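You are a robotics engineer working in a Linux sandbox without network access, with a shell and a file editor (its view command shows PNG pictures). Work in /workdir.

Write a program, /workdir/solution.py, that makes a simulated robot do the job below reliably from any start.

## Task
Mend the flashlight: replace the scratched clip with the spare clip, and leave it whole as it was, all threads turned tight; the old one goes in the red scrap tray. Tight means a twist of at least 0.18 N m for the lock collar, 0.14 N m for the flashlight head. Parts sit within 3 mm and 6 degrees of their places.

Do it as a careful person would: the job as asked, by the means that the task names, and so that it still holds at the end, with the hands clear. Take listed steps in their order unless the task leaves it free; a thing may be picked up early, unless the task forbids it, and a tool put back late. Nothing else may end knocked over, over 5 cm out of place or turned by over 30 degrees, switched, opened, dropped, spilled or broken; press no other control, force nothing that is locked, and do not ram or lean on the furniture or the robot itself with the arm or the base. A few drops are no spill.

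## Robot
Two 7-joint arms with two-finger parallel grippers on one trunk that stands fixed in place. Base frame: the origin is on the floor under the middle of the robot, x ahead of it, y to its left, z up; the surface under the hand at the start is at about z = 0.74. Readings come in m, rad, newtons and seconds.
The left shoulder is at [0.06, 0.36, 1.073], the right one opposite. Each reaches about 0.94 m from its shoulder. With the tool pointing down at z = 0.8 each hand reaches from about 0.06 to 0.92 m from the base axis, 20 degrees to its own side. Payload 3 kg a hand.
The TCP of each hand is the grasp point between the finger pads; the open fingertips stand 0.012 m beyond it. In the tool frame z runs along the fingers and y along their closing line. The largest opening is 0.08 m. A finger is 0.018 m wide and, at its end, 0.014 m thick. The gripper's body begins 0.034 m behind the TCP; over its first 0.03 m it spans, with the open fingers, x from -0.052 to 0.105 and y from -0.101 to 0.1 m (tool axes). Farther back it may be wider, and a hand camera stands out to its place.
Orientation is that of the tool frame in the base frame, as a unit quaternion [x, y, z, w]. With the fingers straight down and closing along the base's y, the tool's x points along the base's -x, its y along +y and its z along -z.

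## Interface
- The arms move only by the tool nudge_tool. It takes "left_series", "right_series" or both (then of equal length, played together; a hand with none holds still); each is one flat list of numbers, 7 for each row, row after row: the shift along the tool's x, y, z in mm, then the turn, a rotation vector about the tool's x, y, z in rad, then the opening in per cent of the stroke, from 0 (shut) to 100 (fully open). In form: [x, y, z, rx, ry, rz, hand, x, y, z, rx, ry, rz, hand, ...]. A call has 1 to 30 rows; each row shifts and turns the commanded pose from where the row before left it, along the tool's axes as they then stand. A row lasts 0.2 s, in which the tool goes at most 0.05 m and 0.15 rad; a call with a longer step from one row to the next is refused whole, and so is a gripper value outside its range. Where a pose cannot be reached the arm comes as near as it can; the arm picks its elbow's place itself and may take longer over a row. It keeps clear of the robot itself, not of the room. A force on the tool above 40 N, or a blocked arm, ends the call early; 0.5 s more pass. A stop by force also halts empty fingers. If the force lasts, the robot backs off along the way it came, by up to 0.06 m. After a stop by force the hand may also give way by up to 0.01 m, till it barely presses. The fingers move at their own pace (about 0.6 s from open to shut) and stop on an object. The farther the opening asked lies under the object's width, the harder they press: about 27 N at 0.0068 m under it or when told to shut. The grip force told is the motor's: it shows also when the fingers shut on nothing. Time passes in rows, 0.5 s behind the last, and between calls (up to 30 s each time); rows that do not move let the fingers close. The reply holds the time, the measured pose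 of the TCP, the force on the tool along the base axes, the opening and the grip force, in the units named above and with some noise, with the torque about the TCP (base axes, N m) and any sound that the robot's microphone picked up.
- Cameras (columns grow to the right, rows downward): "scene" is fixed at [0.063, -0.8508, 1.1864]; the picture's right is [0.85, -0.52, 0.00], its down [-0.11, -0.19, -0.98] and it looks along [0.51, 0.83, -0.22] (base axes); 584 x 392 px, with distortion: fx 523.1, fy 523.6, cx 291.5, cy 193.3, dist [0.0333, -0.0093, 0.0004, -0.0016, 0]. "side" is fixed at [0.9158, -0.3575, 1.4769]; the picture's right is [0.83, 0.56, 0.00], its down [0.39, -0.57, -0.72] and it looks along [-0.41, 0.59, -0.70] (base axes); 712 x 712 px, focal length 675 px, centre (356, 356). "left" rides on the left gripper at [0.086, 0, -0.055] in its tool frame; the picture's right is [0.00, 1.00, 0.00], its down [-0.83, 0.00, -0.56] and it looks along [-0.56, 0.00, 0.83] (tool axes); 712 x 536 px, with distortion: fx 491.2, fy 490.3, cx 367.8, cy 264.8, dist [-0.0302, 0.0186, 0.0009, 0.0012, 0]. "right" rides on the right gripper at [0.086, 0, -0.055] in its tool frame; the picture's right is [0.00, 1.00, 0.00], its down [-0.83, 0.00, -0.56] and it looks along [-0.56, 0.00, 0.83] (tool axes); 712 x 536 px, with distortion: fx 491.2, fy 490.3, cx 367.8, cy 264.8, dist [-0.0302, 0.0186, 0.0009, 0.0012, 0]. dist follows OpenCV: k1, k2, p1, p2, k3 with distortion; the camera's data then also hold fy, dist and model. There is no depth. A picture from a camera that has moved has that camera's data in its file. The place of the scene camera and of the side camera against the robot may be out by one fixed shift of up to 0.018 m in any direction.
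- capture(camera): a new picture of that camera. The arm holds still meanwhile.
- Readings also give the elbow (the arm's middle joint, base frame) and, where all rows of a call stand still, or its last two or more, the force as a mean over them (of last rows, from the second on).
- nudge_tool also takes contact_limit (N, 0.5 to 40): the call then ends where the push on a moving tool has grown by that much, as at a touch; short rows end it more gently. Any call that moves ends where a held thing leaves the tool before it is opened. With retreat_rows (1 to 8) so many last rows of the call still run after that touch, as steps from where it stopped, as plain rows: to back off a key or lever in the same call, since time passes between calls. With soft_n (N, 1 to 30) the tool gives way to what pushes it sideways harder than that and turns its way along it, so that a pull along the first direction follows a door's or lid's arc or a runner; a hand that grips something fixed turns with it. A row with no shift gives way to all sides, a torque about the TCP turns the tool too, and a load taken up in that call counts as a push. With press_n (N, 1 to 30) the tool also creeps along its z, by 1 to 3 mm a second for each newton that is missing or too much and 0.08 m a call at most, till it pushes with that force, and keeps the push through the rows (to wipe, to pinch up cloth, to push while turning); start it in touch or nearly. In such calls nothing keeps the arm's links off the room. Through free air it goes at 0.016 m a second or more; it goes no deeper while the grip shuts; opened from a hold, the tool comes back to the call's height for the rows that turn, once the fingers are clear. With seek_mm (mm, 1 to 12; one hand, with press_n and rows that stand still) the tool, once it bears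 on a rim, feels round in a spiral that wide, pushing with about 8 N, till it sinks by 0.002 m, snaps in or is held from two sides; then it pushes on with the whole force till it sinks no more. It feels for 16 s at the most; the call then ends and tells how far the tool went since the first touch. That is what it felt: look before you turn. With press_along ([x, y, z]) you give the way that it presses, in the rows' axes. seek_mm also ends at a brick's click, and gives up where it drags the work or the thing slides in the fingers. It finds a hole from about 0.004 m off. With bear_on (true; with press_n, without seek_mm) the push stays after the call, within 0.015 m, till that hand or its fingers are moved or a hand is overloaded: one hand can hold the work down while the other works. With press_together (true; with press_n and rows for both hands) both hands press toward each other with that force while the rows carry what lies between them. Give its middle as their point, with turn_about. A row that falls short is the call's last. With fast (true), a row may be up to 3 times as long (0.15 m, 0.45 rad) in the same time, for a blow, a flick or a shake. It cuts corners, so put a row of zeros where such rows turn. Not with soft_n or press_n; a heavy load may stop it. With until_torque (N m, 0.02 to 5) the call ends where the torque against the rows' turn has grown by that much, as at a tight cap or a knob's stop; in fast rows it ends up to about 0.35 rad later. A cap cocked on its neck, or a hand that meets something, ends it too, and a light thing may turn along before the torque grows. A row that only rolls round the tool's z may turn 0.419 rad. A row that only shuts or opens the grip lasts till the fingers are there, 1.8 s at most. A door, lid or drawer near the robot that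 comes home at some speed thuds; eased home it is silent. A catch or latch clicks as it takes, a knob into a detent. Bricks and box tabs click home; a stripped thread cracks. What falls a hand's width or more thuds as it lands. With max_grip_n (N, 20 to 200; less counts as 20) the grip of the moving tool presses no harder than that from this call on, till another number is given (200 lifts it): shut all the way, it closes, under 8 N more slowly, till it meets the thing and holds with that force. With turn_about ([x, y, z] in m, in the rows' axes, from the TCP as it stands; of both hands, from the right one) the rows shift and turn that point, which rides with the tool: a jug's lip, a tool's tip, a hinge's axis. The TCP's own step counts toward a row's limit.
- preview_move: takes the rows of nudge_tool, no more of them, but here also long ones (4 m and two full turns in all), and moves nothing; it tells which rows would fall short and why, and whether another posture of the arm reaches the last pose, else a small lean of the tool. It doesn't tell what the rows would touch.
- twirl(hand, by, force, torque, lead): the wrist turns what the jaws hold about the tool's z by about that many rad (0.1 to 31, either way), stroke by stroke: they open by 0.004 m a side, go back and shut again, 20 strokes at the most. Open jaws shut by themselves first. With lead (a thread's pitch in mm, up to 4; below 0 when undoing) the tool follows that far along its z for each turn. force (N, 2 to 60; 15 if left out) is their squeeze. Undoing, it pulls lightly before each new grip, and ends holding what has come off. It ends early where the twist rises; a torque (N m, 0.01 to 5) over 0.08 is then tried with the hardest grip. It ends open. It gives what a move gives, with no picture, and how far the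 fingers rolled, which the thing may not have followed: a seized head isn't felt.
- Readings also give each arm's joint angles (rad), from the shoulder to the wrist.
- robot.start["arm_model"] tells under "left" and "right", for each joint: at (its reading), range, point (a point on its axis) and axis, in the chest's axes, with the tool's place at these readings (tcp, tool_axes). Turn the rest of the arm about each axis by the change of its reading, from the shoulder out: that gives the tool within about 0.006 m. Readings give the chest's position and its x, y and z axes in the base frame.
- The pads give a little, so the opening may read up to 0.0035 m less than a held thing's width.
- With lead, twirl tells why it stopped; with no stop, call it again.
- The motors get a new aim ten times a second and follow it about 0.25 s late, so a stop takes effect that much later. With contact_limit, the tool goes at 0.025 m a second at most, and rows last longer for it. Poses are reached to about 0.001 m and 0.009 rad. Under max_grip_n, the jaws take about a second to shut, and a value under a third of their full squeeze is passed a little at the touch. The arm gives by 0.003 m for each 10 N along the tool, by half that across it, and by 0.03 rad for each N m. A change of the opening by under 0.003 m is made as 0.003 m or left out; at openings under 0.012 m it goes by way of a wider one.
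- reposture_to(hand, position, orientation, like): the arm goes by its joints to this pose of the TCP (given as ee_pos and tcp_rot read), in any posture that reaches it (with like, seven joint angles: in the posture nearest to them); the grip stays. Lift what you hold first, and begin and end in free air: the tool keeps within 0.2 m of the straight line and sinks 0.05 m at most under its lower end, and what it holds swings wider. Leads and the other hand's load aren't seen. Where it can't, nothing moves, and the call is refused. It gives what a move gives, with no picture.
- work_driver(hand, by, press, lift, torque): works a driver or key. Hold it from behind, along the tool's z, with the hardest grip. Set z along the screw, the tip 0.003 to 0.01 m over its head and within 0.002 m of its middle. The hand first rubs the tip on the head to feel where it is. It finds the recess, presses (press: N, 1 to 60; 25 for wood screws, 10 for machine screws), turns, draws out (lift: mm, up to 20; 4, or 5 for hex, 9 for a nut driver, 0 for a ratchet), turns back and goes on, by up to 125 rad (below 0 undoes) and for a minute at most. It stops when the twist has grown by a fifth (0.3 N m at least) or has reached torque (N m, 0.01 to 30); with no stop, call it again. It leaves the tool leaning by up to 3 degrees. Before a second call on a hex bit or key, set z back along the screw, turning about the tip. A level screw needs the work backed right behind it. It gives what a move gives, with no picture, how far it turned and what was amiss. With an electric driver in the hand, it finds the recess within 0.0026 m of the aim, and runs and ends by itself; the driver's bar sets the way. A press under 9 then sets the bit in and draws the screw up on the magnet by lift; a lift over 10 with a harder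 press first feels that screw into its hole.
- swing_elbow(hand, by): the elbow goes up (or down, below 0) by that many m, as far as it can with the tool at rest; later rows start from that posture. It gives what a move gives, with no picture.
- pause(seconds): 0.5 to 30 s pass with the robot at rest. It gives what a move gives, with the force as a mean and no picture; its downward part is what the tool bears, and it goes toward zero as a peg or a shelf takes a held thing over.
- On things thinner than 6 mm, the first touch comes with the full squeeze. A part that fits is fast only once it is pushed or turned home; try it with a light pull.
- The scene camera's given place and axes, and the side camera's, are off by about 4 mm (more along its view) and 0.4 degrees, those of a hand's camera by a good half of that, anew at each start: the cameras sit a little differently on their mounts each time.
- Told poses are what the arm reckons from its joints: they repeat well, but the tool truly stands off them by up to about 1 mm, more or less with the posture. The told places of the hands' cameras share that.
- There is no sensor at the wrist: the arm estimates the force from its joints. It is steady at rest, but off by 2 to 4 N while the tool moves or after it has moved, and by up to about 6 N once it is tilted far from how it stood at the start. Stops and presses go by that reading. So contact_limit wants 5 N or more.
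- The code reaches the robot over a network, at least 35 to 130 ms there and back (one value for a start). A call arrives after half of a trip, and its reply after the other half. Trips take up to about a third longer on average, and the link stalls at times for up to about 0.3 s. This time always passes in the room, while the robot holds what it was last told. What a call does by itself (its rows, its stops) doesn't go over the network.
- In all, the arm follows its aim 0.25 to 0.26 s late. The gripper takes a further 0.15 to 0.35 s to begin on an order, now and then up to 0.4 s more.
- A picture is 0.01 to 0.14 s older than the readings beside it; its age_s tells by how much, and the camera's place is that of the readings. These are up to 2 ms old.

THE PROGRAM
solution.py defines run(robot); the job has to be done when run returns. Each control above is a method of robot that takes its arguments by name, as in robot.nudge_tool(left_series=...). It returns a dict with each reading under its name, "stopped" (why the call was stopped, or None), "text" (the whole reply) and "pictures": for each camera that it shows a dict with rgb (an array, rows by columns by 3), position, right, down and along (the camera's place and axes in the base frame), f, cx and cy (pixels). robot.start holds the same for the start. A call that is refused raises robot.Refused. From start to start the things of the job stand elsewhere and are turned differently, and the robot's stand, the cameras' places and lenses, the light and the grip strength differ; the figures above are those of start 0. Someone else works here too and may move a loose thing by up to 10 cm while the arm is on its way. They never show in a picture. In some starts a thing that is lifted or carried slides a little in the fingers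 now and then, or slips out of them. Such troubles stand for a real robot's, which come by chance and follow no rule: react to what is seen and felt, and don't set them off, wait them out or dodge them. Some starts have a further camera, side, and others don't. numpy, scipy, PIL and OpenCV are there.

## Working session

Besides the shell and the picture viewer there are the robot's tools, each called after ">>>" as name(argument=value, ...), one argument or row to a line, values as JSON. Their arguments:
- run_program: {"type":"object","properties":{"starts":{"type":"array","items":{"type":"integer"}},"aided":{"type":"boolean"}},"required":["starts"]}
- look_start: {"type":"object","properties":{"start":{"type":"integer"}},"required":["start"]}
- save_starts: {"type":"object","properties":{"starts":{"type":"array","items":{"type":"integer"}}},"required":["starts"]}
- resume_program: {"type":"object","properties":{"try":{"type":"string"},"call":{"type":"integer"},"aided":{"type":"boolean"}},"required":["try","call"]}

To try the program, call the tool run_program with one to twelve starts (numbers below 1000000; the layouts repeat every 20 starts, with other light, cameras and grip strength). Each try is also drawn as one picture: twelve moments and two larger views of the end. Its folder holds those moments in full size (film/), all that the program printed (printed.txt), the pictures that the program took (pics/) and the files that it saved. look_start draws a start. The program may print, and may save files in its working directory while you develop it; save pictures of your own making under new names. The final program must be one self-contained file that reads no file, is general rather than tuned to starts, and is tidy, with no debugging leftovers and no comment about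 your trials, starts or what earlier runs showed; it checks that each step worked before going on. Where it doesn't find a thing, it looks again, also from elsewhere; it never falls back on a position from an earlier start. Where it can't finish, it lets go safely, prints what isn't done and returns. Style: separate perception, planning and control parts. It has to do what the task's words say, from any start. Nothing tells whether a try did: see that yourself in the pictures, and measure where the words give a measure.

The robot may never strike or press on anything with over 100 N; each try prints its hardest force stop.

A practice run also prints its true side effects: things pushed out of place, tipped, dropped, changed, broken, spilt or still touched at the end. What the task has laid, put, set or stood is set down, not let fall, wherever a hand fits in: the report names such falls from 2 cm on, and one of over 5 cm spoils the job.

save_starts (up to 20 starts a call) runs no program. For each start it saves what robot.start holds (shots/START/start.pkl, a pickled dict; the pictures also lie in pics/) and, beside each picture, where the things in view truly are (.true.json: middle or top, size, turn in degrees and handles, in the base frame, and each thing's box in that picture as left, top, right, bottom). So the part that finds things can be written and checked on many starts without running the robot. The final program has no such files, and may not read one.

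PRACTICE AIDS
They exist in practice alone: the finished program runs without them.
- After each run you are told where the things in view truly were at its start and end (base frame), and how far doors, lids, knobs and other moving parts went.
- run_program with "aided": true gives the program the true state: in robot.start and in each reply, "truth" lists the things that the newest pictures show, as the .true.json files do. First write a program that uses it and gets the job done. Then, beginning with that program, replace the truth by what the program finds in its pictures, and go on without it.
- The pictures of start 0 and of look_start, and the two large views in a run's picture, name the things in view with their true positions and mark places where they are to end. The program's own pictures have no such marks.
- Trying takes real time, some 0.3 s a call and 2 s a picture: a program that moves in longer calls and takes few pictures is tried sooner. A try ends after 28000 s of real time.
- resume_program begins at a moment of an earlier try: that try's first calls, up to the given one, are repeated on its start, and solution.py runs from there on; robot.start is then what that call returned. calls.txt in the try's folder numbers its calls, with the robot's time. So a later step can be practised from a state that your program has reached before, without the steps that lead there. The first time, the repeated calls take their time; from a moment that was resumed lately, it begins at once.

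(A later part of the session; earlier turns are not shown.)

```bash
cd /workdir; cat src/40_things.py src/45_scene.py
```

```text
# ======================================================================================
# Perception: finding the things
# ======================================================================================

ON_A_PLANE = np.array([0.005, 0.005, 0.0, 0.0, 0.0, 0.1])
ANY_WAY = np.array([0.004, 0.004, 0.004, 0.15, 0.15, 0.15])
GOOD_FIT = 0.55
SLIDES = [(sunk, swing) for swing in (0, 0.15, -0.15) for sunk in (0, 0.003, 0.006)]


def turned(rest, count, span=2 * np.pi):
    """A resting pose turned to evenly spaced headings."""
    return [upright((0, 0), 0, yaw) @ rest for yaw in np.arange(count) * span / count]


def unhidden(view, hidden_by):
    """Mask of the pixels that neither the fingers nor the given (shape, pose) pairs cover."""
    mask = view.open_view
    for shape, where in hidden_by:
        mask = mask * (1 - paint(view, apply(where, shape.faces), 0, mask.shape, 1))
    return mask


def silhouette(view, shape, where, margin):
    """Mask of a shape in a window round it, and the window's corner."""
    faces = apply(where, shape.faces)
    pixels = view.project(faces).reshape(-1, 2)
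    corner = np.floor(pixels.min(0)).astype(int) - margin
    window = np.minimum(np.ceil(pixels.max(0)).astype(int) + margin - corner, view.size)
    return paint(view, faces, corner, window[::-1], 1), corner


def cut_out(image, corner, shape):
    shift = np.float32([[1, 0, -corner[0]], [0, 1, -corner[1]]])
    return cv2.warpAffine(image, shift, shape[::-1], flags=cv2.INTER_NEAREST)


def match(view, evidence, shape, where, search):
    """Slide a shape over the picture by up to search metres: its best pose and score (up to 1)."""
    middle = apply(where, shape.points.mean(0))
    scale = view.scale(middle)
    rim, search = int(0.003 * scale) + 2, int(search * scale) + 2
    body, corner = silhouette(view, shape, where, rim)
    if body.sum() < 20:
        return where, 0.0
    halo = cv2.dilate(body, np.ones((2 * rim + 1,) * 2)) - body
    template = (body / body.sum() - halo / max(halo.sum(), 1)).astype(np.float32)
    window = cut_out(evidence, corner - search, tuple(np.add(body.shape, 2 * search)))
    _, score, _, best = cv2.minMaxLoc(cv2.matchTemplate(window, template, cv2.TM_CCORR))
    pixel = view.project(middle)
    shift = view.on_plane(pixel + best - search, middle[2]) - view.on_plane(pixel, middle[2])
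    return shifted(where, shift), score


def candidates(view, shape, rests, hidden_by=()):
    """For each patch of a shape's colour, the resting pose that explains it best; the best first."""
    evidence = (view.colours[shape.colour] - 0.5) * unhidden(view, hidden_by)
    _, _, stats, centres = cv2.connectedComponentsWithStats((evidence > 0).astype(np.uint8))
    size = np.ptp(shape.points, axis=0).max()
    found = []
    for (_, _, width, height, area), centre in zip(stats[1:], centres[1:]):
        if area < 40:
            continue
        middles = [apply(rest, shape.points.mean(0)) for rest in rests]
        guesses = [shifted(rest, view.on_plane(centre, middle[2]) - middle)
                   for rest, middle in zip(rests, middles)]
        if not 0.15 < area / max(silhouette(view, shape, guesses[0], 1)[0].sum(), 1) < 5:
            continue
        search = max(size / 3, max(width, height) / view.scale(guesses[0][:3, 3]) - size / 2)
        where, score = max((match(view, evidence, shape, guess, min(search, 0.05)) for guess in guesses),
                           key=lambda result: result[1])
        foot = view.project([(*where[:2, 3], BENCH)])
        if score > 0.25 and view.sample(view.paper, foot)[0] < 0.5:
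            found.append((where, score))
    return sorted(found, key=lambda result: -result[1])


def sightings_of(view, shape, rests, hidden_by=(), least_score=0.0, cores=()):
    """Poses of what looks like a shape in one of the given resting poses; the best first.

    cores are shapes that stand in its hole.
    """
    for guess, score in candidates(view, shape, rests, hidden_by)[:4]:
        reach = np.clip(0.003 * view.scale(guess[:3, 3]), 6, 14)
        covers = [*hidden_by, *((core, guess) for core in cores)]
        where, support = fit_pose([view], [shape], guess, ON_A_PLANE, covers, reach)
        if score > least_score and support > GOOD_FIT:
            yield where


def crossing(views, points):
    """Where the sight lines from two cameras through two points come nearest, and how near."""
    eyes = np.array([view.camera[:3, 3] for view in views])
    rays = np.subtract(points, eyes)
    shares = np.linalg.lstsq(rays.T * (1, -1), eyes[1] - eyes[0], rcond=None)[0]
    ends = eyes + shares[:, None] * rays
    return ends.mean(0), distance(*ends)


def locate(views, part, near):
    """From two pictures: the pose of a part that lies any way up near a point, and its support."""
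    guesses = []
    for rotation, shape in part.rests:
        evidence = [(view.colours[shape.colour] - 0.5) * view.open_view for view in views]
        middle = shape.points.mean(0)
        for rest in turned(pose(rotation=rotation), 1 if part.is_round and rotation[2, 2] ** 2 > 0.5 else 24):
            guess = shifted(rest, near - apply(rest, middle))
            found, scores = zip(*(match(view, image, shape, guess, 0.035) for view, image in zip(views, evidence)))
            point, miss = crossing(views, [apply(where, middle) for where in found])
            guesses.append((sum(scores) - 30 * miss, shifted(guess, point - near)))
    best = [guess for _, guess in sorted(guesses, key=lambda guess: -guess[0])[:12]]
    for guess in best[:6]:
        lying = raised(guess, BENCH - part.underside(guess))
        best.append(fit_pose(views, part.details, lying, ON_A_PLANE, reach=20)[0])
    return max((fit_pose(views, part.details, guess, ANY_WAY) for guess in best), key=lambda fit: fit[1])


def lies_in_tray(view, tray, hidden_by):
    """Whether something that is not red lies in the tray."""
    pixels = view.project(apply(tray, box(range(-50, 51), range(-40, 41), (14,))).reshape(101, 81, 3))
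    seen = view.sample(cv2.erode(unhidden(view, hidden_by), np.ones((7, 7))), pixels) > 0.5
    redness = view.sample(view.tones[0].astype(np.float32), pixels)[seen]
    return seen.any() and np.sum(redness < 0.5 * np.median(redness)) > 200


def has_wooden_core(view, where, height):
    """Tells the spare clip, which shows the peg in its middle, from the top with its reflector."""
    core = apply(where, box((-5, 0, 5), (-5, 0, 5), (height / MM,)))
    return view.sample(view.colours["wood"], view.project(core)).mean() > 0.6


def find_fixture(view):
    """Pose of the blue fixture that has a flashlight standing in it, or None."""
    for guess, _ in candidates(view, FIXTURE, turned(upright((0, 0), BENCH), 12, np.pi))[:3]:
        where, support = fit_pose([view], [FIXTURE], guess, ON_A_PLANE, [(FLASHLIGHT, guess)], reach=8)
        _, crowned = fit_pose([view], [BEZEL], raised(where, 0.123), ON_A_PLANE, reach=8)
        if min(support, crowned) > GOOD_FIT:
            return where
    return None


def bench_points(centre, radius, step):
    offsets = np.mgrid[-radius:radius:step, -radius:radius:step].reshape(2, -1).T
    offsets = offsets[np.linalg.norm(offsets, axis=1) < radius]
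    return np.column_stack([centre[:2] + offsets, np.full(len(offsets), BENCH)])


def find_card(view, around):
    """Pose of the leaning instruction card's lower edge, with x pointing behind it, or None."""
    points = bench_points(around, 0.4, 0.005)
    white = view.sample(view.paper * view.colours["white"], view.project(points))
    points = points[(white > 0.5) & (points[:, 0] > around[0]), :2]
    if len(points) < 200:
        return None
    edges = []
    for yaw in np.radians(np.arange(-45, 46, 2)):
        depths = (points - around[:2]) @ direction(yaw)
        front = np.percentile(depths, 0.5)
        edges.append((np.sum(depths < front + 0.015), yaw, front))
    _, yaw, front = max(edges)
    return upright(around[:2] + front * direction(yaw), BENCH, yaw)


def is_bare(view, xy, radius, hidden_by=(), least_seen=0.95):
    """Whether nothing but wood shows on a round patch of the bench, of which enough is in sight."""
    pixels = view.project(bench_points(np.asarray(xy), radius, 0.004))
    seen = view.sample(cv2.erode(unhidden(view, hidden_by), np.ones((25, 25))), pixels) > 0.5
    foreign = view.sample(view.colours["wood"], pixels) < 0.3
    return seen.mean() >= least_seen and np.mean(seen & foreign) < 0.03


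def best_heading(views, shape, guesses, hidden_by):
    """The heading, near one of the guessed poses, that suits a shape best; and its support."""
    results = []
    for guess in guesses:
        def place(numbers, guess=guess):
            return moved(guess, (0, 0, 0, 0, 0, 0.2 * numbers[0]))

        numbers, support = adjust([(view, shape, place, hidden_by) for view in views], 1, 12)
        results.append((part_yaw(place(numbers)), support))
    return max(results, key=lambda result: result[1])


def fit_grasp(view, shapes, grasp):
    """The tool's pose in the frame of a held part, and its support.

    The part may have sunk between the pads, and swung about the line that joins them.
    """
    spread = np.array([0.0007, 0.0004, 0.002, 0.01, 0.06, 0.03])
    pads = view.tool @ pose((0, 0, 0.008))
    down = pads[:3, :3].T @ -UP
    best, most = grasp, 0.0
    for sunk, swing in SLIDES:
        def place(numbers, start=np.r_[sunk * down, 0, swing, 0]):
            return pads @ moved(np.eye(4), start + numbers * spread) @ inverse(pads) @ view.tool @ inverse(grasp)

        numbers, support = adjust([(view, shape, place, ()) for shape in shapes], 6, 12)
        if support > most + 0.03:
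            best, most = inverse(place(numbers)) @ view.tool, support
        if most > 0.9:
            break
    return best, most


def went_along(before, after, points, hidden_by):
    """Whether surface points moved with the camera between two pictures, rather than standing still."""
    mask = cv2.erode(unhidden(before, hidden_by), np.ones((9, 9)))
    carried, standing = before.project(points), after.project(points)
    seen = np.minimum(before.sample(mask, carried), before.sample(mask, standing)) > 0.5
    colours = before.sample(before.rgb, carried)
    changes = [np.abs(after.sample(after.rgb, pixels) - colours)[seen].sum() for pixels in (carried, standing)]
    return changes[0] < changes[1]


def calibrate(views, fixture, crown, crown_pose):
    """How a hand's camera sits on its mount, from pictures of the flashlight taken all round.

    crown is the shape uppermost on the barrel. Returns the change to the mount, the poses of the
    fixture and the crown, and the support.
    """
    spread = np.r_[np.array([3, 3, 4, 5, 5, 5, 5, 5, 30, 5, 5]), [0.2] * 3 * len(views)] * MM

    def unpack(numbers):
        values = numbers * spread
        (x, y, yaw, crown_x, crown_y), jitter = values[6:11], values[11:].reshape(-1, 3)
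        return (moved(np.eye(4), values[:6]), moved(fixture, (x, y, 0, 0, 0, yaw)),
                shifted(crown_pose, (crown_x, crown_y, 0)), jitter)

    def placer(index, which):
        def place(numbers):
            change, *poses, jitter = unpack(numbers)
            camera = views[index].camera
            return camera @ inverse(camera @ change) @ shifted(poses[which], jitter[index])
        return place

    sightings = []
    for index, view in enumerate(views):
        sightings += [(view, FIXTURE_TOP, placer(index, 0), [(FLASHLIGHT, fixture)]),
                      (view, crown, placer(index, 1), ())]
    numbers, support = adjust(sightings, len(spread), 24)
    return (*unpack(numbers)[:3], support)
def resting(shape, rotation, height):
    """Pose in which a turned shape rests on a level surface, centred over the origin."""
    points = shape.faces.reshape(-1, 3) @ rotation.T
    middle = (points.min(0) + points.max(0)) / 2
    return pose((-middle[0], -middle[1], height - points[:, 2].min()), rotation)


class Scene:
    """What is known of the things on the bench."""

    def __init__(self):
        self.top = Part(
            "top", look=BEZEL, body=TOP, details=(BEZEL_RIM, HEAD, TOP),
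            rests=[(LEVEL, BEZEL), (ON_ITS_SIDE, COLLAR), (UPSIDE_DOWN, COLLAR)],
            width=0.040, seat=BENCH + 0.123, tips=0.0207)
        self.lanyard = Part(
            "lanyard ring", look=LANYARD, body=LANYARD, details=(LANYARD,), rests=[(LEVEL, LANYARD)],
            width=0.033, seat=BENCH + 0.117, tips=0.0004,
            yaws=(90, 62, 118, -90, -62, -118))
        self.grip = Part(
            "grip ring", look=GRIP, body=GRIP, details=(GRIP,), rests=[(LEVEL, GRIP)],
            width=0.042, seat=BENCH + 0.109, tips=0.0)
        self.old = Part(
            "scratched clip", look=OLD_CLIP, body=CLIP, details=(OLD_CLIP, CLIP),
            rests=[(rest, OLD_CLIP) for rest in CLIP_RESTS],
            width=0.034, seat=BENCH + 0.105, tips=-0.0075, yaws=(0, 15, -15), leans=(20, 30))
        self.spare = Part(
            "spare clip", look=SPARE_CLIP, body=CLIP, details=(SPARE_CLIP, CLIP),
            rests=[(rest, SPARE_CLIP) for rest in CLIP_RESTS],
            width=0.034, seat=BENCH + 0.105, tips=-0.006,
            yaws=(0, 15, -15, 30, -30, 180, 160, -160), leans=(0, 6, 12, 18, 25, -12, -25), place="peg")
        self.parts = [self.top, self.lanyard, self.grip, self.old, self.spare]
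        self.fixture = self.axis = self.tray = self.peg = self.card = self.overview = None

    def stack(self, without=None):
        return [part for part in self.parts if part.place == "flashlight" and part is not without]

    def covers(self, wanted=None):
        """What may hide a thing in a picture, as (shape, pose) pairs."""
        covers = [(part.body, part.where) for part in self.parts
                  if part is not wanted and part.place in ("hand", "flashlight")]
        return covers + [(BARREL, upright(self.axis, BENCH))]

    def covers_on_barrel(self, part):
        """What stands above a seated part."""
        neck = column((12.2, part.height / MM), (12.2, (NECK_TOP - part.seat) / MM))
        above = [(other.body, other.where) for other in self.stack() if other.seat > part.seat]
        return above + [(Shape(None, neck), part.seated(self.axis))]

    def set_axis(self, xy):
        self.axis = np.array(xy[:2])
        for part in self.stack():
            before = part.seated(self.axis) if part.where is None else part.where
            part.where = upright(self.axis, before[2, 3], part_yaw(before))

    def crown(self):
        """The shape uppermost on the barrel, and its pose."""
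        if self.top.place == "flashlight":
            return BEZEL, self.top.where
        return BORE, upright(self.axis, NECK_TOP)

    def summit(self):
        crown, where = self.crown()
        return apply(where, (0, 0, crown.points[:, 2].max()))

    def measure_axis(self, view):
        """The barrel has some play in its socket, so its upper end is measured anew each time."""
        held = [(part.body, part.where) for part in self.parts if part.place == "hand"]
        crown, guess = self.crown()
        where, support = fit_pose([view], [crown], guess, (0.003, 0.003, 0, 0, 0, 0), held, reach=14)
        if support > GOOD_FIT:
            self.set_axis(where[:, 3])
        return support > GOOD_FIT

    def measure_whole(self, views):
        """From pictures all round the closed flashlight: how high the top is, and where eye and clip point."""
        top, clip = self.top, self.stack()[-1]
        where, crowned = fit_pose(views, [BEZEL], top.where, (0.002, 0.002, 0.003, 0, 0, 0))
        if crowned < GOOD_FIT:
            return False
        self.set_axis(where[:, 3])
        guesses = [upright(self.axis, self.lanyard.seat, yaw) for yaw in np.arange(12) * np.pi / 6]
        eye, support = best_heading(views, EYE, guesses, self.covers_on_barrel(self.lanyard))
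        if support < 0.4:
            return False
        guess = upright(self.axis, clip.seat, eye) if clip is self.old else clip.where
        facing = max(views, key=lambda view: (self.axis - view.camera[:2, 3]) @ guess[:2, 0])
        leg, support = best_heading([facing], OLD_LEG if clip is self.old else SPARE_LEG, [guess],
                                    self.covers_on_barrel(clip))
        top.where = upright(self.axis, where[2, 3])
        self.lanyard.where = upright(self.axis, self.lanyard.seat, eye)
        clip.where = upright(self.axis, clip.seat, leg) if support > 0.45 else guess
        return True

    def note_homes(self):
        """The parts are to end the way they sit now."""
        self.lanyard.home_yaw = part_yaw(self.lanyard.where)
        self.old.home_yaw = self.spare.home_yaw = self.grip.home_yaw = part_yaw(self.old.where)
        for part in self.stack():
            part.where = part.seated(self.axis)

    def measure_seated(self, view, part):
        """Measure the uppermost part on the barrel; tells whether it is seen there."""
        if not self.measure_axis(view):
            return False
        if part is self.top:
            return True
        best, most = None, 0.38
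        for turn in (0, 0.22, -0.22, 0.44, -0.44):
            where, support = fit_pose([view], part.details, moved(part.where, (0, 0, 0, 0, 0, turn)),
                                      (0.0004, 0.0004, 0.002, 0, 0, 0.1), self.covers_on_barrel(part))
            if support > most + 0.05:
                best, most = where, support
            if most > 0.7 or part.is_round:
                break
        if best is not None:
            part.where = best if abs(best[2, 3] - part.seat) > 0.002 else upright(best[:, 3], part.seat, part_yaw(best))
        return best is not None

    def barrel_stayed(self, before, after, held):
        """From pictures before and after a small lift: whether the barrel kept its place."""
        toward = heading(before.camera[:2, 3] - self.axis)
        points = []
        for height in np.arange(BENCH + 0.06, NECK_TOP + 0.003, 0.0005):
            rings = [part for part in self.stack(held) if 0 <= height - part.seat < part.height]
            radius = rings[0].width / 2 if rings else 0.015 if height < self.old.seat else 0.012
            points += [(*(self.axis + radius * direction(toward + turn)), height) for turn in np.arange(-6, 7) / 6]
        covers = [(held.body, held.where)]
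        return not went_along(before, after, np.array(points), covers)

    def find_on_bench(self, view, part):
        rests = turned(upright((0, 0), BENCH), 1 if part.is_round else 24)
        for where in sightings_of(view, part.look, rests, self.covers(part), 0.42 if part is self.top else 0):
            if part is not self.top or not has_wooden_core(view, where, 0.038):
                part.where = upright(where[:, 3], BENCH, part_yaw(part.where if part.is_round else where))
                return True
        return False

    def find_on_peg(self, view):
        rests = [upright((0, 0), PEG_SEAT)]
        for where in sightings_of(view, SPARE_RING, rests, self.covers(), cores=[PEG_TIP]):
            if has_wooden_core(view, where, 0.007):
                self.peg = upright(where[:, 3], BENCH, 0 if self.peg is None else part_yaw(self.peg))
                self.spare.where = raised(self.peg, PEG_SEAT - BENCH)
                self.measure_leg(view)
                return True
        return False

    def measure_leg(self, view):
        """Which way the spare clip points on its peg; tells whether that is now known exactly.

        The leg is shiny: it stands out well only when seen from the front.
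        """
        xy = self.peg[:2, 3]
        facing = heading(xy - view.camera[:2, 3])
        guesses = [upright(xy, PEG_SEAT, facing + turn) for turn in np.radians(range(-70, 71, 20))]
        yaw, support = best_heading([view], SPARE_LEG, guesses, [(PEG_HEAD, guesses[0])])
        if support > 0.38:
            self.peg, self.spare.where = upright(xy, BENCH, yaw), upright(xy, PEG_SEAT, yaw)
        return support > 0.6 and abs(wrap(yaw - facing)) < 0.6

    def find_part(self, view, part):
        """Look for a loose part anywhere in a picture; tells whether it was found."""
        return self.find_on_peg(view) if part.place == "peg" else self.find_on_bench(view, part)

    def find_on_barrel(self, view, part):
        """Whether a lost part has fallen straight down onto its seat."""
        height = part.seat + (THREAD_LENGTH if part is self.top else 0)
        part.place, part.where = "flashlight", upright(self.axis, height, part_yaw(part.where))
        if not self.measure_seated(view, part):
            part.place = "lost"
        return part.place == "flashlight"

    def suspects(self, view, part):
        """Points on the bench where something looks like a lost part, any way up; the likeliest first."""
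        covers = self.covers() + [(other.body, other.where) for other in self.parts
                                  if other.place in ("bench", "tray", "peg")]
        found = []
        for rotation, shape in part.rests:
            rests = turned(resting(part.body, rotation, BENCH), 18)
            found += [(score, apply(where, shape.points.mean(0)))
                      for where, score in candidates(view, shape, rests, covers)]
        points = []
        for _, point in sorted(found, key=lambda result: -result[0]):
            if distance(point[:2], self.axis) < 0.4 and all(distance(point, other) > 0.04 for other in points):
                points.append(point)
        return points

    def find_fallen(self, views, part, near):
        """Whether two pictures show a lost part near a point."""
        where, support = locate(views, part, near)
        lowest = part.underside(where)
        points = apply(where, part.body.points)
        in_barrel = (np.linalg.norm(points[:, :2] - self.axis, axis=1) < 0.009) & (points[:, 2] < NECK_TOP - 0.003)
        if support < GOOD_FIT or lowest < BENCH - 0.005 or in_barrel.any():
            return False
        if tilt(where) < 0.1 and lowest < BENCH + 0.002:
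            part.place, part.where = "bench", upright(where[:, 3], BENCH, part_yaw(where))
        else:
            part.place, part.where = "astray", where
        return True

    def find_tray(self, view):
        rests = turned(upright((0, 0), BENCH), 18, np.pi)
        where = next(sightings_of(view, TRAY, rests, self.covers()), None)
        if where is None and self.tray is not None:
            where, support = fit_pose([view], [TRAY], self.tray, ON_A_PLANE, self.covers())
            where = where if support > GOOD_FIT else None
        if where is not None:
            self.tray = where
        return where is not None

    def update(self, view):
        """Take in a picture from high up; returns the loose things that it shows."""
        self.overview = view
        card = find_card(view, self.fixture[:3, 3])
        if card is not None:
            self.card = card
        seen = [part for part in self.parts if part.place in ("peg", "bench") and self.find_part(view, part)]
        return seen + ([TRAY] if self.find_tray(view) else [])
```

```bash
cd /workdir; cat src/50_plan.py src/60_arm.py
```

```text
# ======================================================================================
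# Planning
# ======================================================================================

WRIST_RANGE = (-3.55, 1.95)
FINGERTIP = 0.0123
FINGER_ROOM = 0.007
HOVER = 0.045
CARD_LEAN = np.radians(28)
MOST_LEAN = np.radians(60)
MOST_LEAN_AT_NECK = np.radians(31)
FLATS = range(15, 360, 30)  # the grip ring has twelve; taken by its corners, it turns in the fingers


class Block:
    """A box with round upright corners, standing on its origin, that the hand keeps clear of."""

    def __init__(self, where, half_x, half_y, height, corner=0.0):
        self.into = inverse(where @ pose(height / 2 * UP))
        self.half = np.array([half_x - corner, half_y - corner, height / 2])
        self.corner = corner

    def distance(self, points):
        beyond = np.abs(apply(self.into, points)) - self.half
        x, y, z = np.maximum(beyond, 0).T
        across = np.hypot(x, y) + np.minimum(beyond[:, :2].max(1), 0) - self.corner
        return np.min(np.hypot(np.maximum(across, 0), z) + np.minimum(np.maximum(across, beyond[:, 2]), 0))


def post(xy, radius, top):
    return Block(upright(xy, BENCH), radius, radius, top - BENCH, radius)


def obstacles(scene, without=()):
    """Blocks round all known things; without names parts, or places whose post is left out."""
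    blocks = [Block(scene.fixture, 0.032, 0.032, 0.026), Block(scene.fixture, 0.012, 0.054, 0.008)]
    if "flashlight" not in without:
        blocks += [post(scene.axis, 0.02, BENCH + 0.105), post(scene.axis, 0.013, NECK_TOP)]
        blocks += [post(scene.axis, 0.022, part.seat + part.height) for part in scene.stack()]
    if scene.peg is not None:
        blocks.append(Block(scene.peg, 0.03, 0.03, 0.01))
        if "peg" not in without:
            blocks.append(post(scene.peg[:, 3], 0.02, PEG_SEAT + 0.007))
    if scene.tray is not None:
        for side in (-1, 1):
            blocks += [Block(scene.tray @ pose((0.059 * side, 0, 0)), 0.008, 0.045, 0.025),
                       Block(scene.tray @ pose((0, 0.049 * side, 0)), 0.055, 0.008, 0.025)]
    if scene.card is not None:
        leaning = scene.card @ pose(rotation=rotation_about((0, CARD_LEAN, 0))) @ pose((0.05, 0, 0))
        blocks.append(Block(leaning, 0.05, 0.45, 0.31))
    for part in scene.parts:
        if part.place in ("bench", "tray", "astray") and part not in without:
            points = apply(part.where, part.body.points)
            middle = (points.min(0) + points.max(0)) / 2
            blocks.append(post(middle, np.linalg.norm((points - middle)[:, :2], axis=1).max(), points[:, 2].max()))
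    return blocks


def surroundings(scene):
    """All that a travelling hand keeps clear of, the bench included."""
    return obstacles(scene) + [Block(upright(scene.axis, BENCH - 0.1), 1.0, 1.0, 0.1)]


HAND_BODY = np.vstack([
    box(np.linspace(-31, 31, 5), np.linspace(-101, 101, 15), [-34, -56, -78, -100]),
    box([-42], np.linspace(-60, 60, 9), [-34, -56, -78, -100]),
    box(np.linspace(-52, 105, 12), np.linspace(-30, 30, 5), [-34, -56, -78]),
    box([-60, 50], np.linspace(-45, 45, 7), np.linspace(-95, -260, 10)),
])


def hand_points(gap, load=None, grasp=None):
    """Points on the outside of the hand, and of what it holds, in the tool frame."""
    half = gap / 2 / MM
    points = [HAND_BODY]
    for z, outside in ((FINGERTIP / MM, 14), (5, 16), (-2, 17), (-9, 18), (-17, 21), (-25, 25)):
        points.append(box([-9, -3, 3, 9], np.outer((-1, 1), (half, half + 7, half + outside)).ravel(), [z]))
    if load is not None:
        points.append(apply(inverse(grasp), load.body.points[::7]))
    return np.vstack(points)


def clearance(tool, points, blocks):
    placed = apply(tool, points)
    return min(block.distance(placed) for block in blocks)


def wrist_roll(arm, tool):
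    """About what the arm's last joint reads at this pose of the tool."""
    middle = np.mean(WRIST_RANGE)
    return middle + wrap(arm.handedness * (tool_yaw(tool) - heading(tool[:3, 3] - arm.shoulder)) - middle)


def yaw_for_roll(arm, xy, roll):
    return heading(np.subtract(xy[:2], arm.shoulder[:2])) + arm.handedness * roll


def stretch(arm, tool):
    """Distance from the shoulder to the middle of the wrist."""
    flange = tool[:3, 3] - 0.207 * tool[:3, 2] - arm.shoulder
    axial = flange @ tool[:3, 2]
    return np.hypot(axial, np.linalg.norm(flange - axial * tool[:3, 2]) - 0.088)


def viewpoint(arm, tool, point, blocks):
    """A pose to look at a point from, swung toward the shoulder and raised as far as is needed."""
    axis = np.r_[direction(heading(point - arm.shoulder) - np.pi / 2), 0]
    for _ in range(60):
        if stretch(arm, tool) > 0.69:
            tool = swung(tool, point, 0.02 * axis)
        elif clearance(tool, hand_points(arm.gap), blocks) < 0.016:
            tool = raised(tool, 0.005)
        else:
            return tool
    raise Trouble("the hand finds no place to look from")


def clears_bench(tool, points):
    """Whether the hand keeps off the bench; its fingertips may just touch."""
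    return (lean_of(tool) < MOST_LEAN and apply(tool, HAND_BODY)[:, 2].min() > BENCH + 0.004
            and apply(tool, points)[:, 2].min() > BENCH - 0.002)


def effort(arm, tool, points, blocks):
    """0 for a pose that is easy and roomy, more near any limit, infinite beyond one."""
    if not clears_bench(tool, points):
        return np.inf
    if any(distance(tool[:2, 3], missed[:2, 3]) < 0.03 and turn_between(tool, missed) < 0.15
           for missed in arm.missed):
        return np.inf
    reach = max(stretch(arm, tool), stretch(arm, raised(tool, 0.08)))
    slant = ramp(lean_of(tool), 0.45, MOST_LEAN)
    roll = wrist_roll(arm, tool)
    spare_roll = min(roll - WRIST_RANGE[0], WRIST_RANGE[1] - roll) - 0.25 * slant
    if reach > 0.711 or spare_roll < 0.12:
        return np.inf
    room = clearance(tool, points, blocks)
    if room < 0.001:
        return np.inf
    return (4 * ramp(reach, 0.685, 0.711) ** 2 + 2 * ramp(spare_roll, 0.5, 0.1)
            + 5 * ramp(room, 0.02, 0) ** 2 + 2 * slant)


def path_between(arm, start, end, step, turn):
    """Poses along a straight line; the tool rolls the way round that the wrist allows."""
    normal = np.cross(start[:3, 2], end[:3, 2])
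    lean = normal / np.sinc(np.arctan2(np.linalg.norm(normal), start[:3, 2] @ end[:3, 2]) / np.pi)
    roll = arm.handedness * (wrist_roll(arm, start) - wrist_roll(arm, end))
    roll += wrap(heading(end[:3, 0] @ rotation_about(lean) @ start[:3, :3]) - roll)
    shift = end[:3, 3] - start[:3, 3]
    rows = max(np.linalg.norm(shift) / step, np.hypot(roll, np.linalg.norm(lean)) / turn)
    return [moved(start, share * np.r_[shift, lean]) @ upright((0, 0), 0, share * roll)
            for share in spaced(0, rows + 1e-9, 1) / (rows + 1e-9)]


def route(arm, end, points, blocks):
    """Waypoints that take the hand to a pose over whatever stands in the way."""
    start = arm.tool
    for height in np.arange(min(start[2, 3], end[2, 3]), 1.15, 0.01):
        first, last = (raised(tool, max(height - tool[2, 3], 0)) for tool in (start, end))
        path = [first] + path_between(arm, first, last, 0.015, 0.15)
        if all(clearance(tool, points, blocks) > 0.014 for tool in path):
            return [first, last, end]
    raise Trouble("there is no free way for the hand")


def holding_angles(part):
    """Headings and leans of the hand, in a part's frame, that can hold it; each with how little it is liked."""
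    yaws = np.radians(FLATS if part.is_round else part.yaws)
    if tilt(part.where) > 0.2:
        if tilt(part.where) < np.pi - 0.2:
            yaws = heading(part.where[2, :3]) + np.array([0, np.pi])
        return [(yaw, lean, 0.0) for yaw in yaws for lean in np.radians(range(-180, 180, 5))]
    leans = [(lean, 0.05 * abs(lean - part.leans[0])) for lean in part.leans]
    if part.place in ("bench", "astray"):
        leans += [(lean, 4.0) for lean in (20, -20, -35)]
    return [(yaw, np.radians(lean), dislike + (0 if part.is_round else 0.15 * rank))
            for rank, yaw in enumerate(yaws) for lean, dislike in leans]


def grasps(part):
    """Poses of the tool in a part's frame that can hold it, with dislikes."""
    for yaw, lean, dislike in holding_angles(part):
        height = part.tips + FINGERTIP * np.cos(lean) + 0.009 * abs(np.sin(lean))
        grasp = tool_pose((*(-0.004 * np.sin(lean) * direction(yaw)), height), yaw, lean)
        if apply(inverse(grasp), part.body.points)[:, 2].min() > -0.03:
            yield grasp, dislike


def set_downs(part, grasp, level):
    """Poses over the origin in which a held part can be let go on a level surface, with dislikes.

    The hand leans to bring the part as near as it can to the way it should lie.
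    """
    wanted = part.rests[0][0][2]
    up = wanted @ grasp[:3, :3]
    points = hand_points(part.width + 2 * FINGER_ROOM)
    options = []
    for lean in spaced(0, np.arctan2(-up[0], -up[2]), 0.09):
        where = resting(part.body, (tool_pose((0, 0, 0), 0, lean) @ inverse(grasp))[:3, :3], level)
        if clears_bench(where @ grasp, points):
            options.append((where, 16 * np.arccos(min(where[2, :3] @ wanted, 1)) ** 2))
    return sorted(options, key=lambda option: option[1])[:6]


def best_place(arm, scene, part, grasp, goal, options, least=np.inf):
    """Of (pose, dislike) options for a held part, the pose that suits the arm best, and its cost."""
    points = hand_points(part.width + 2 * FINGER_ROOM, part, grasp)
    blocks = obstacles(scene, (part, goal))
    best = None
    for where, dislike in sorted(options, key=lambda option: option[1]):
        if dislike < least:
            cost = dislike + effort(arm, where @ grasp, points, blocks)
            if cost < least:
                best, least = where, cost
    return best, np.inf if best is None else least


def tray_places(scene, part, grasp):
    spots = [(0, 0, 0), (0.012, 0, 0), (-0.012, 0, 0), (0, 0.008, 0), (0, -0.008, 0), (0, 0, 0.015)]
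    return [(shifted(rest, (scene.tray @ pose(spot))[:3, 3] - BENCH * UP),
             dislike + 20 * np.hypot(*spot[:2]) + 500 * spot[2])
            for lying, dislike in set_downs(part, grasp, TRAY_FLOOR) for rest in turned(lying, 24) for spot in spots]


def flashlight_places(scene, part, grasp):
    seat = part.seated(scene.axis)
    if lean_of(grasp) > MOST_LEAN_AT_NECK:
        return []
    if part is scene.top:
        return [(seat @ spin, 0.0) for spin in turned(np.eye(4), 24)]
    return [(moved(seat, (0, 0, 0, 0, 0, THREAD_DRAG)), 0.0)]


def bench_places(scene, part, grasp, taken=()):
    """Free places on the bench, away from everything that the hand still has to get at."""
    others = [other.where[:2, 3] for other in scene.parts if other.place == "bench" and other is not part]
    stations = [thing[:2, 3] for thing in (scene.tray, scene.peg) if thing is not None]
    rests = [(rest, dislike) for lying, dislike in set_downs(part, grasp, BENCH) for rest in turned(lying, 18)]
    options = []
    for radius in (0.11, 0.135, 0.16):
        for angle in np.radians(range(0, 360, 15)):
            xy = scene.axis + radius * direction(angle)
            nearest = min((distance(xy, other) for other in [*others, *taken]), default=1.0)
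            if nearest > 0.065 and is_bare(scene.overview, xy, 0.035):
                crowding = 6 * radius + ramp(nearest, 0.1, 0.065)
                crowding += sum(2 * ramp(distance(xy, station), 0.2, 0.1) for station in stations)
                options += [(shifted(rest, (*xy, 0)), dislike + crowding) for rest, dislike in rests]
    return options


PLACES = {"tray": tray_places, "flashlight": flashlight_places, "bench": bench_places}


def plan_pick(arms, scene, part, goal):
    """The arm and the grasp that suit both where a part lies and where it is to go.

    If no grasp takes it straight to its goal, it goes by way of the bench.
    """
    points = hand_points(part.width + 2 * FINGER_ROOM)
    blocks = obstacles(scene, (part, part.place))
    options = []
    for grasp, dislike in grasps(part):
        tool = part.where @ grasp
        for rank, arm in enumerate(arms):
            swing = abs(wrist_roll(arm, tool) - wrist_roll(arm, arm.tool))
            options.append((1.5 * rank + dislike + 0.1 * swing + effort(arm, tool, points, blocks), arm, grasp))
    options.sort(key=lambda option: option[0])
    best, least = None, np.inf
    for stop in (goal, "bench"):
        for cost, arm, grasp in options:
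            if cost >= least:
                break
            if stop == "bench":
                cost += min((dislike for _, dislike in set_downs(part, grasp, BENCH)), default=np.inf)
            else:
                cost += best_place(arm, scene, part, grasp, stop, PLACES[stop](scene, part, grasp), least - cost)[1]
            if cost < least:
                best, least = (arm, grasp), cost
        if best is not None:
            return best
    raise Trouble(f"no hand can take the {part.name}")
# ======================================================================================
# Control: one arm
# ======================================================================================

CAMERA_MOUNT = pose((0.086, 0, -0.055), rotation_about((0, -0.5971, 0)) @ rotation_about(np.pi / 2 * UP))
FULL_OPENING = 0.08
ROW_TIME = 0.2
TOUCH = 6.0
SINKING_SPEED = 0.09
STILL = np.zeros(6)


class Arm:
    """Moves one hand and keeps its readings."""

    def __init__(self, robot, side):
        self.robot, self.side = robot, side
        self.reading = robot.start
        chest = pose(robot.start["chest position"], np.transpose(robot.start["chest axes"]))
        self.shoulder = apply(chest, robot.start["arm_model"][side]["point"][0])
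        self.handedness = 1 if side == "left" else -1
        self.mount, self.calibrated = CAMERA_MOUNT, False
        self.opening = self.gap
        self.missed = []  # poses that turned out to be beyond the arm

    @property
    def tool(self):
        rotation = Rotation.from_quat(self.reading[f"{self.side}_tcp_rot"]).as_matrix()
        return pose(self.reading[f"{self.side}_ee_pos"], rotation)

    @property
    def gap(self):
        return self.reading[f"{self.side}_finger_gap"]

    @property
    def twist(self):
        """The torque on the tool about the vertical; positive against tightening."""
        return self.reading[f"{self.side}_ft_torque"][2]

    def play(self, steps, **options):
        """Play rows of shift and turn along the tool's axes; tells why they were stopped, if so."""
        hand = np.clip(100 * self.opening / FULL_OPENING, 0, 100)
        for first in range(0, len(steps), 30):
            series = [float(value) for step in steps[first:first + 30]
                      for value in (*np.divide(step[:3], MM), *step[3:], hand)]
            self.reading = self.robot.nudge_tool(**{f"{self.side}_series": series}, **options)
            if self.reading["stopped"]:
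                break
        return self.reading["stopped"]

    def follow(self, path, rests=0, **options):
        """Go from where the tool stands through a list of closely spaced poses."""
        reached, steps = self.tool, []
        for target in path:
            change = inverse(reached) @ target
            steps.append(np.r_[change[:3, 3].round(4), rotation_vector(change).round(3)])
            reached = reached @ moved(np.eye(4), steps[-1])
        return self.play(steps + [STILL] * rests, **options)

    def go(self, *waypoints, speed=0.15):
        """Move through waypoints in free air and come to rest."""
        path = []
        for start, end in zip([self.tool, *waypoints], waypoints):
            pace = min(speed, SINKING_SPEED) if end[2, 3] < min(start[2, 3] - 0.005, 1.0) else speed
            path += path_between(self, start, end, pace * ROW_TIME, 0.13)
        stopped = self.follow(path, rests=2)
        if stopped:
            raise Trouble(f"the {self.side} arm was stopped: {stopped}")
        if distance(self.tool[:3, 3], waypoints[-1][:3, 3]) > 0.015 or turn_between(self.tool, waypoints[-1]) > 0.15:
            self.missed.append(waypoints[-1])
            raise Trouble(f"the {self.side} arm fell short of its aim")

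    def line_up(self, aim):
        """Come to rest just above a pose.

        The arm stops up to a millimetre off, and corrects that only in the course of a longer move.
        """
        for height in (0.003, 0.006) * 4:
            self.go(raised(aim, height))
            if distance(self.tool[:2, 3], aim[:2, 3]) < 0.0005:
                return

    def lift(self, height, speed=0.05):
        self.go(raised(self.tool, height), speed=speed)

    def retreat(self):
        """Rise a little, as far as the arm gets."""
        self.follow([raised(self.tool, height) for height in spaced(0, 0.06, 0.01)], rests=2)

    def lower(self, depth, creep=0.0):
        """Go straight down, the last stretch at a creep, until something is felt; tells whether it was."""
        depths = [*spaced(0, depth - creep, 0.005), *(spaced(depth - creep, depth, 0.002) if creep else ())]
        return bool(self.follow([raised(self.tool, -step) for step in depths], contact_limit=TOUCH))

    def roll(self, angle, advance=0.0, **options):
        """Turn about the tool's axis, clockwise from above, and advance along it."""
        path = [self.tool @ upright((0, 0), advance * turn / angle, turn) for turn in spaced(0, angle, 0.4)]
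        return self.follow(path, **options)

    def set_fingers(self, opening, **options):
        self.opening = opening
        self.play([STILL], **options)

    def look(self):
        picture = self.robot.capture(camera=self.side)["pictures"][self.side]
        tool = pose(self.tool[:3, 3], told_camera(picture)[:3, :3] @ CAMERA_MOUNT[:3, :3].T)
        return View(picture, tool @ self.mount, tool, self.gap)
```

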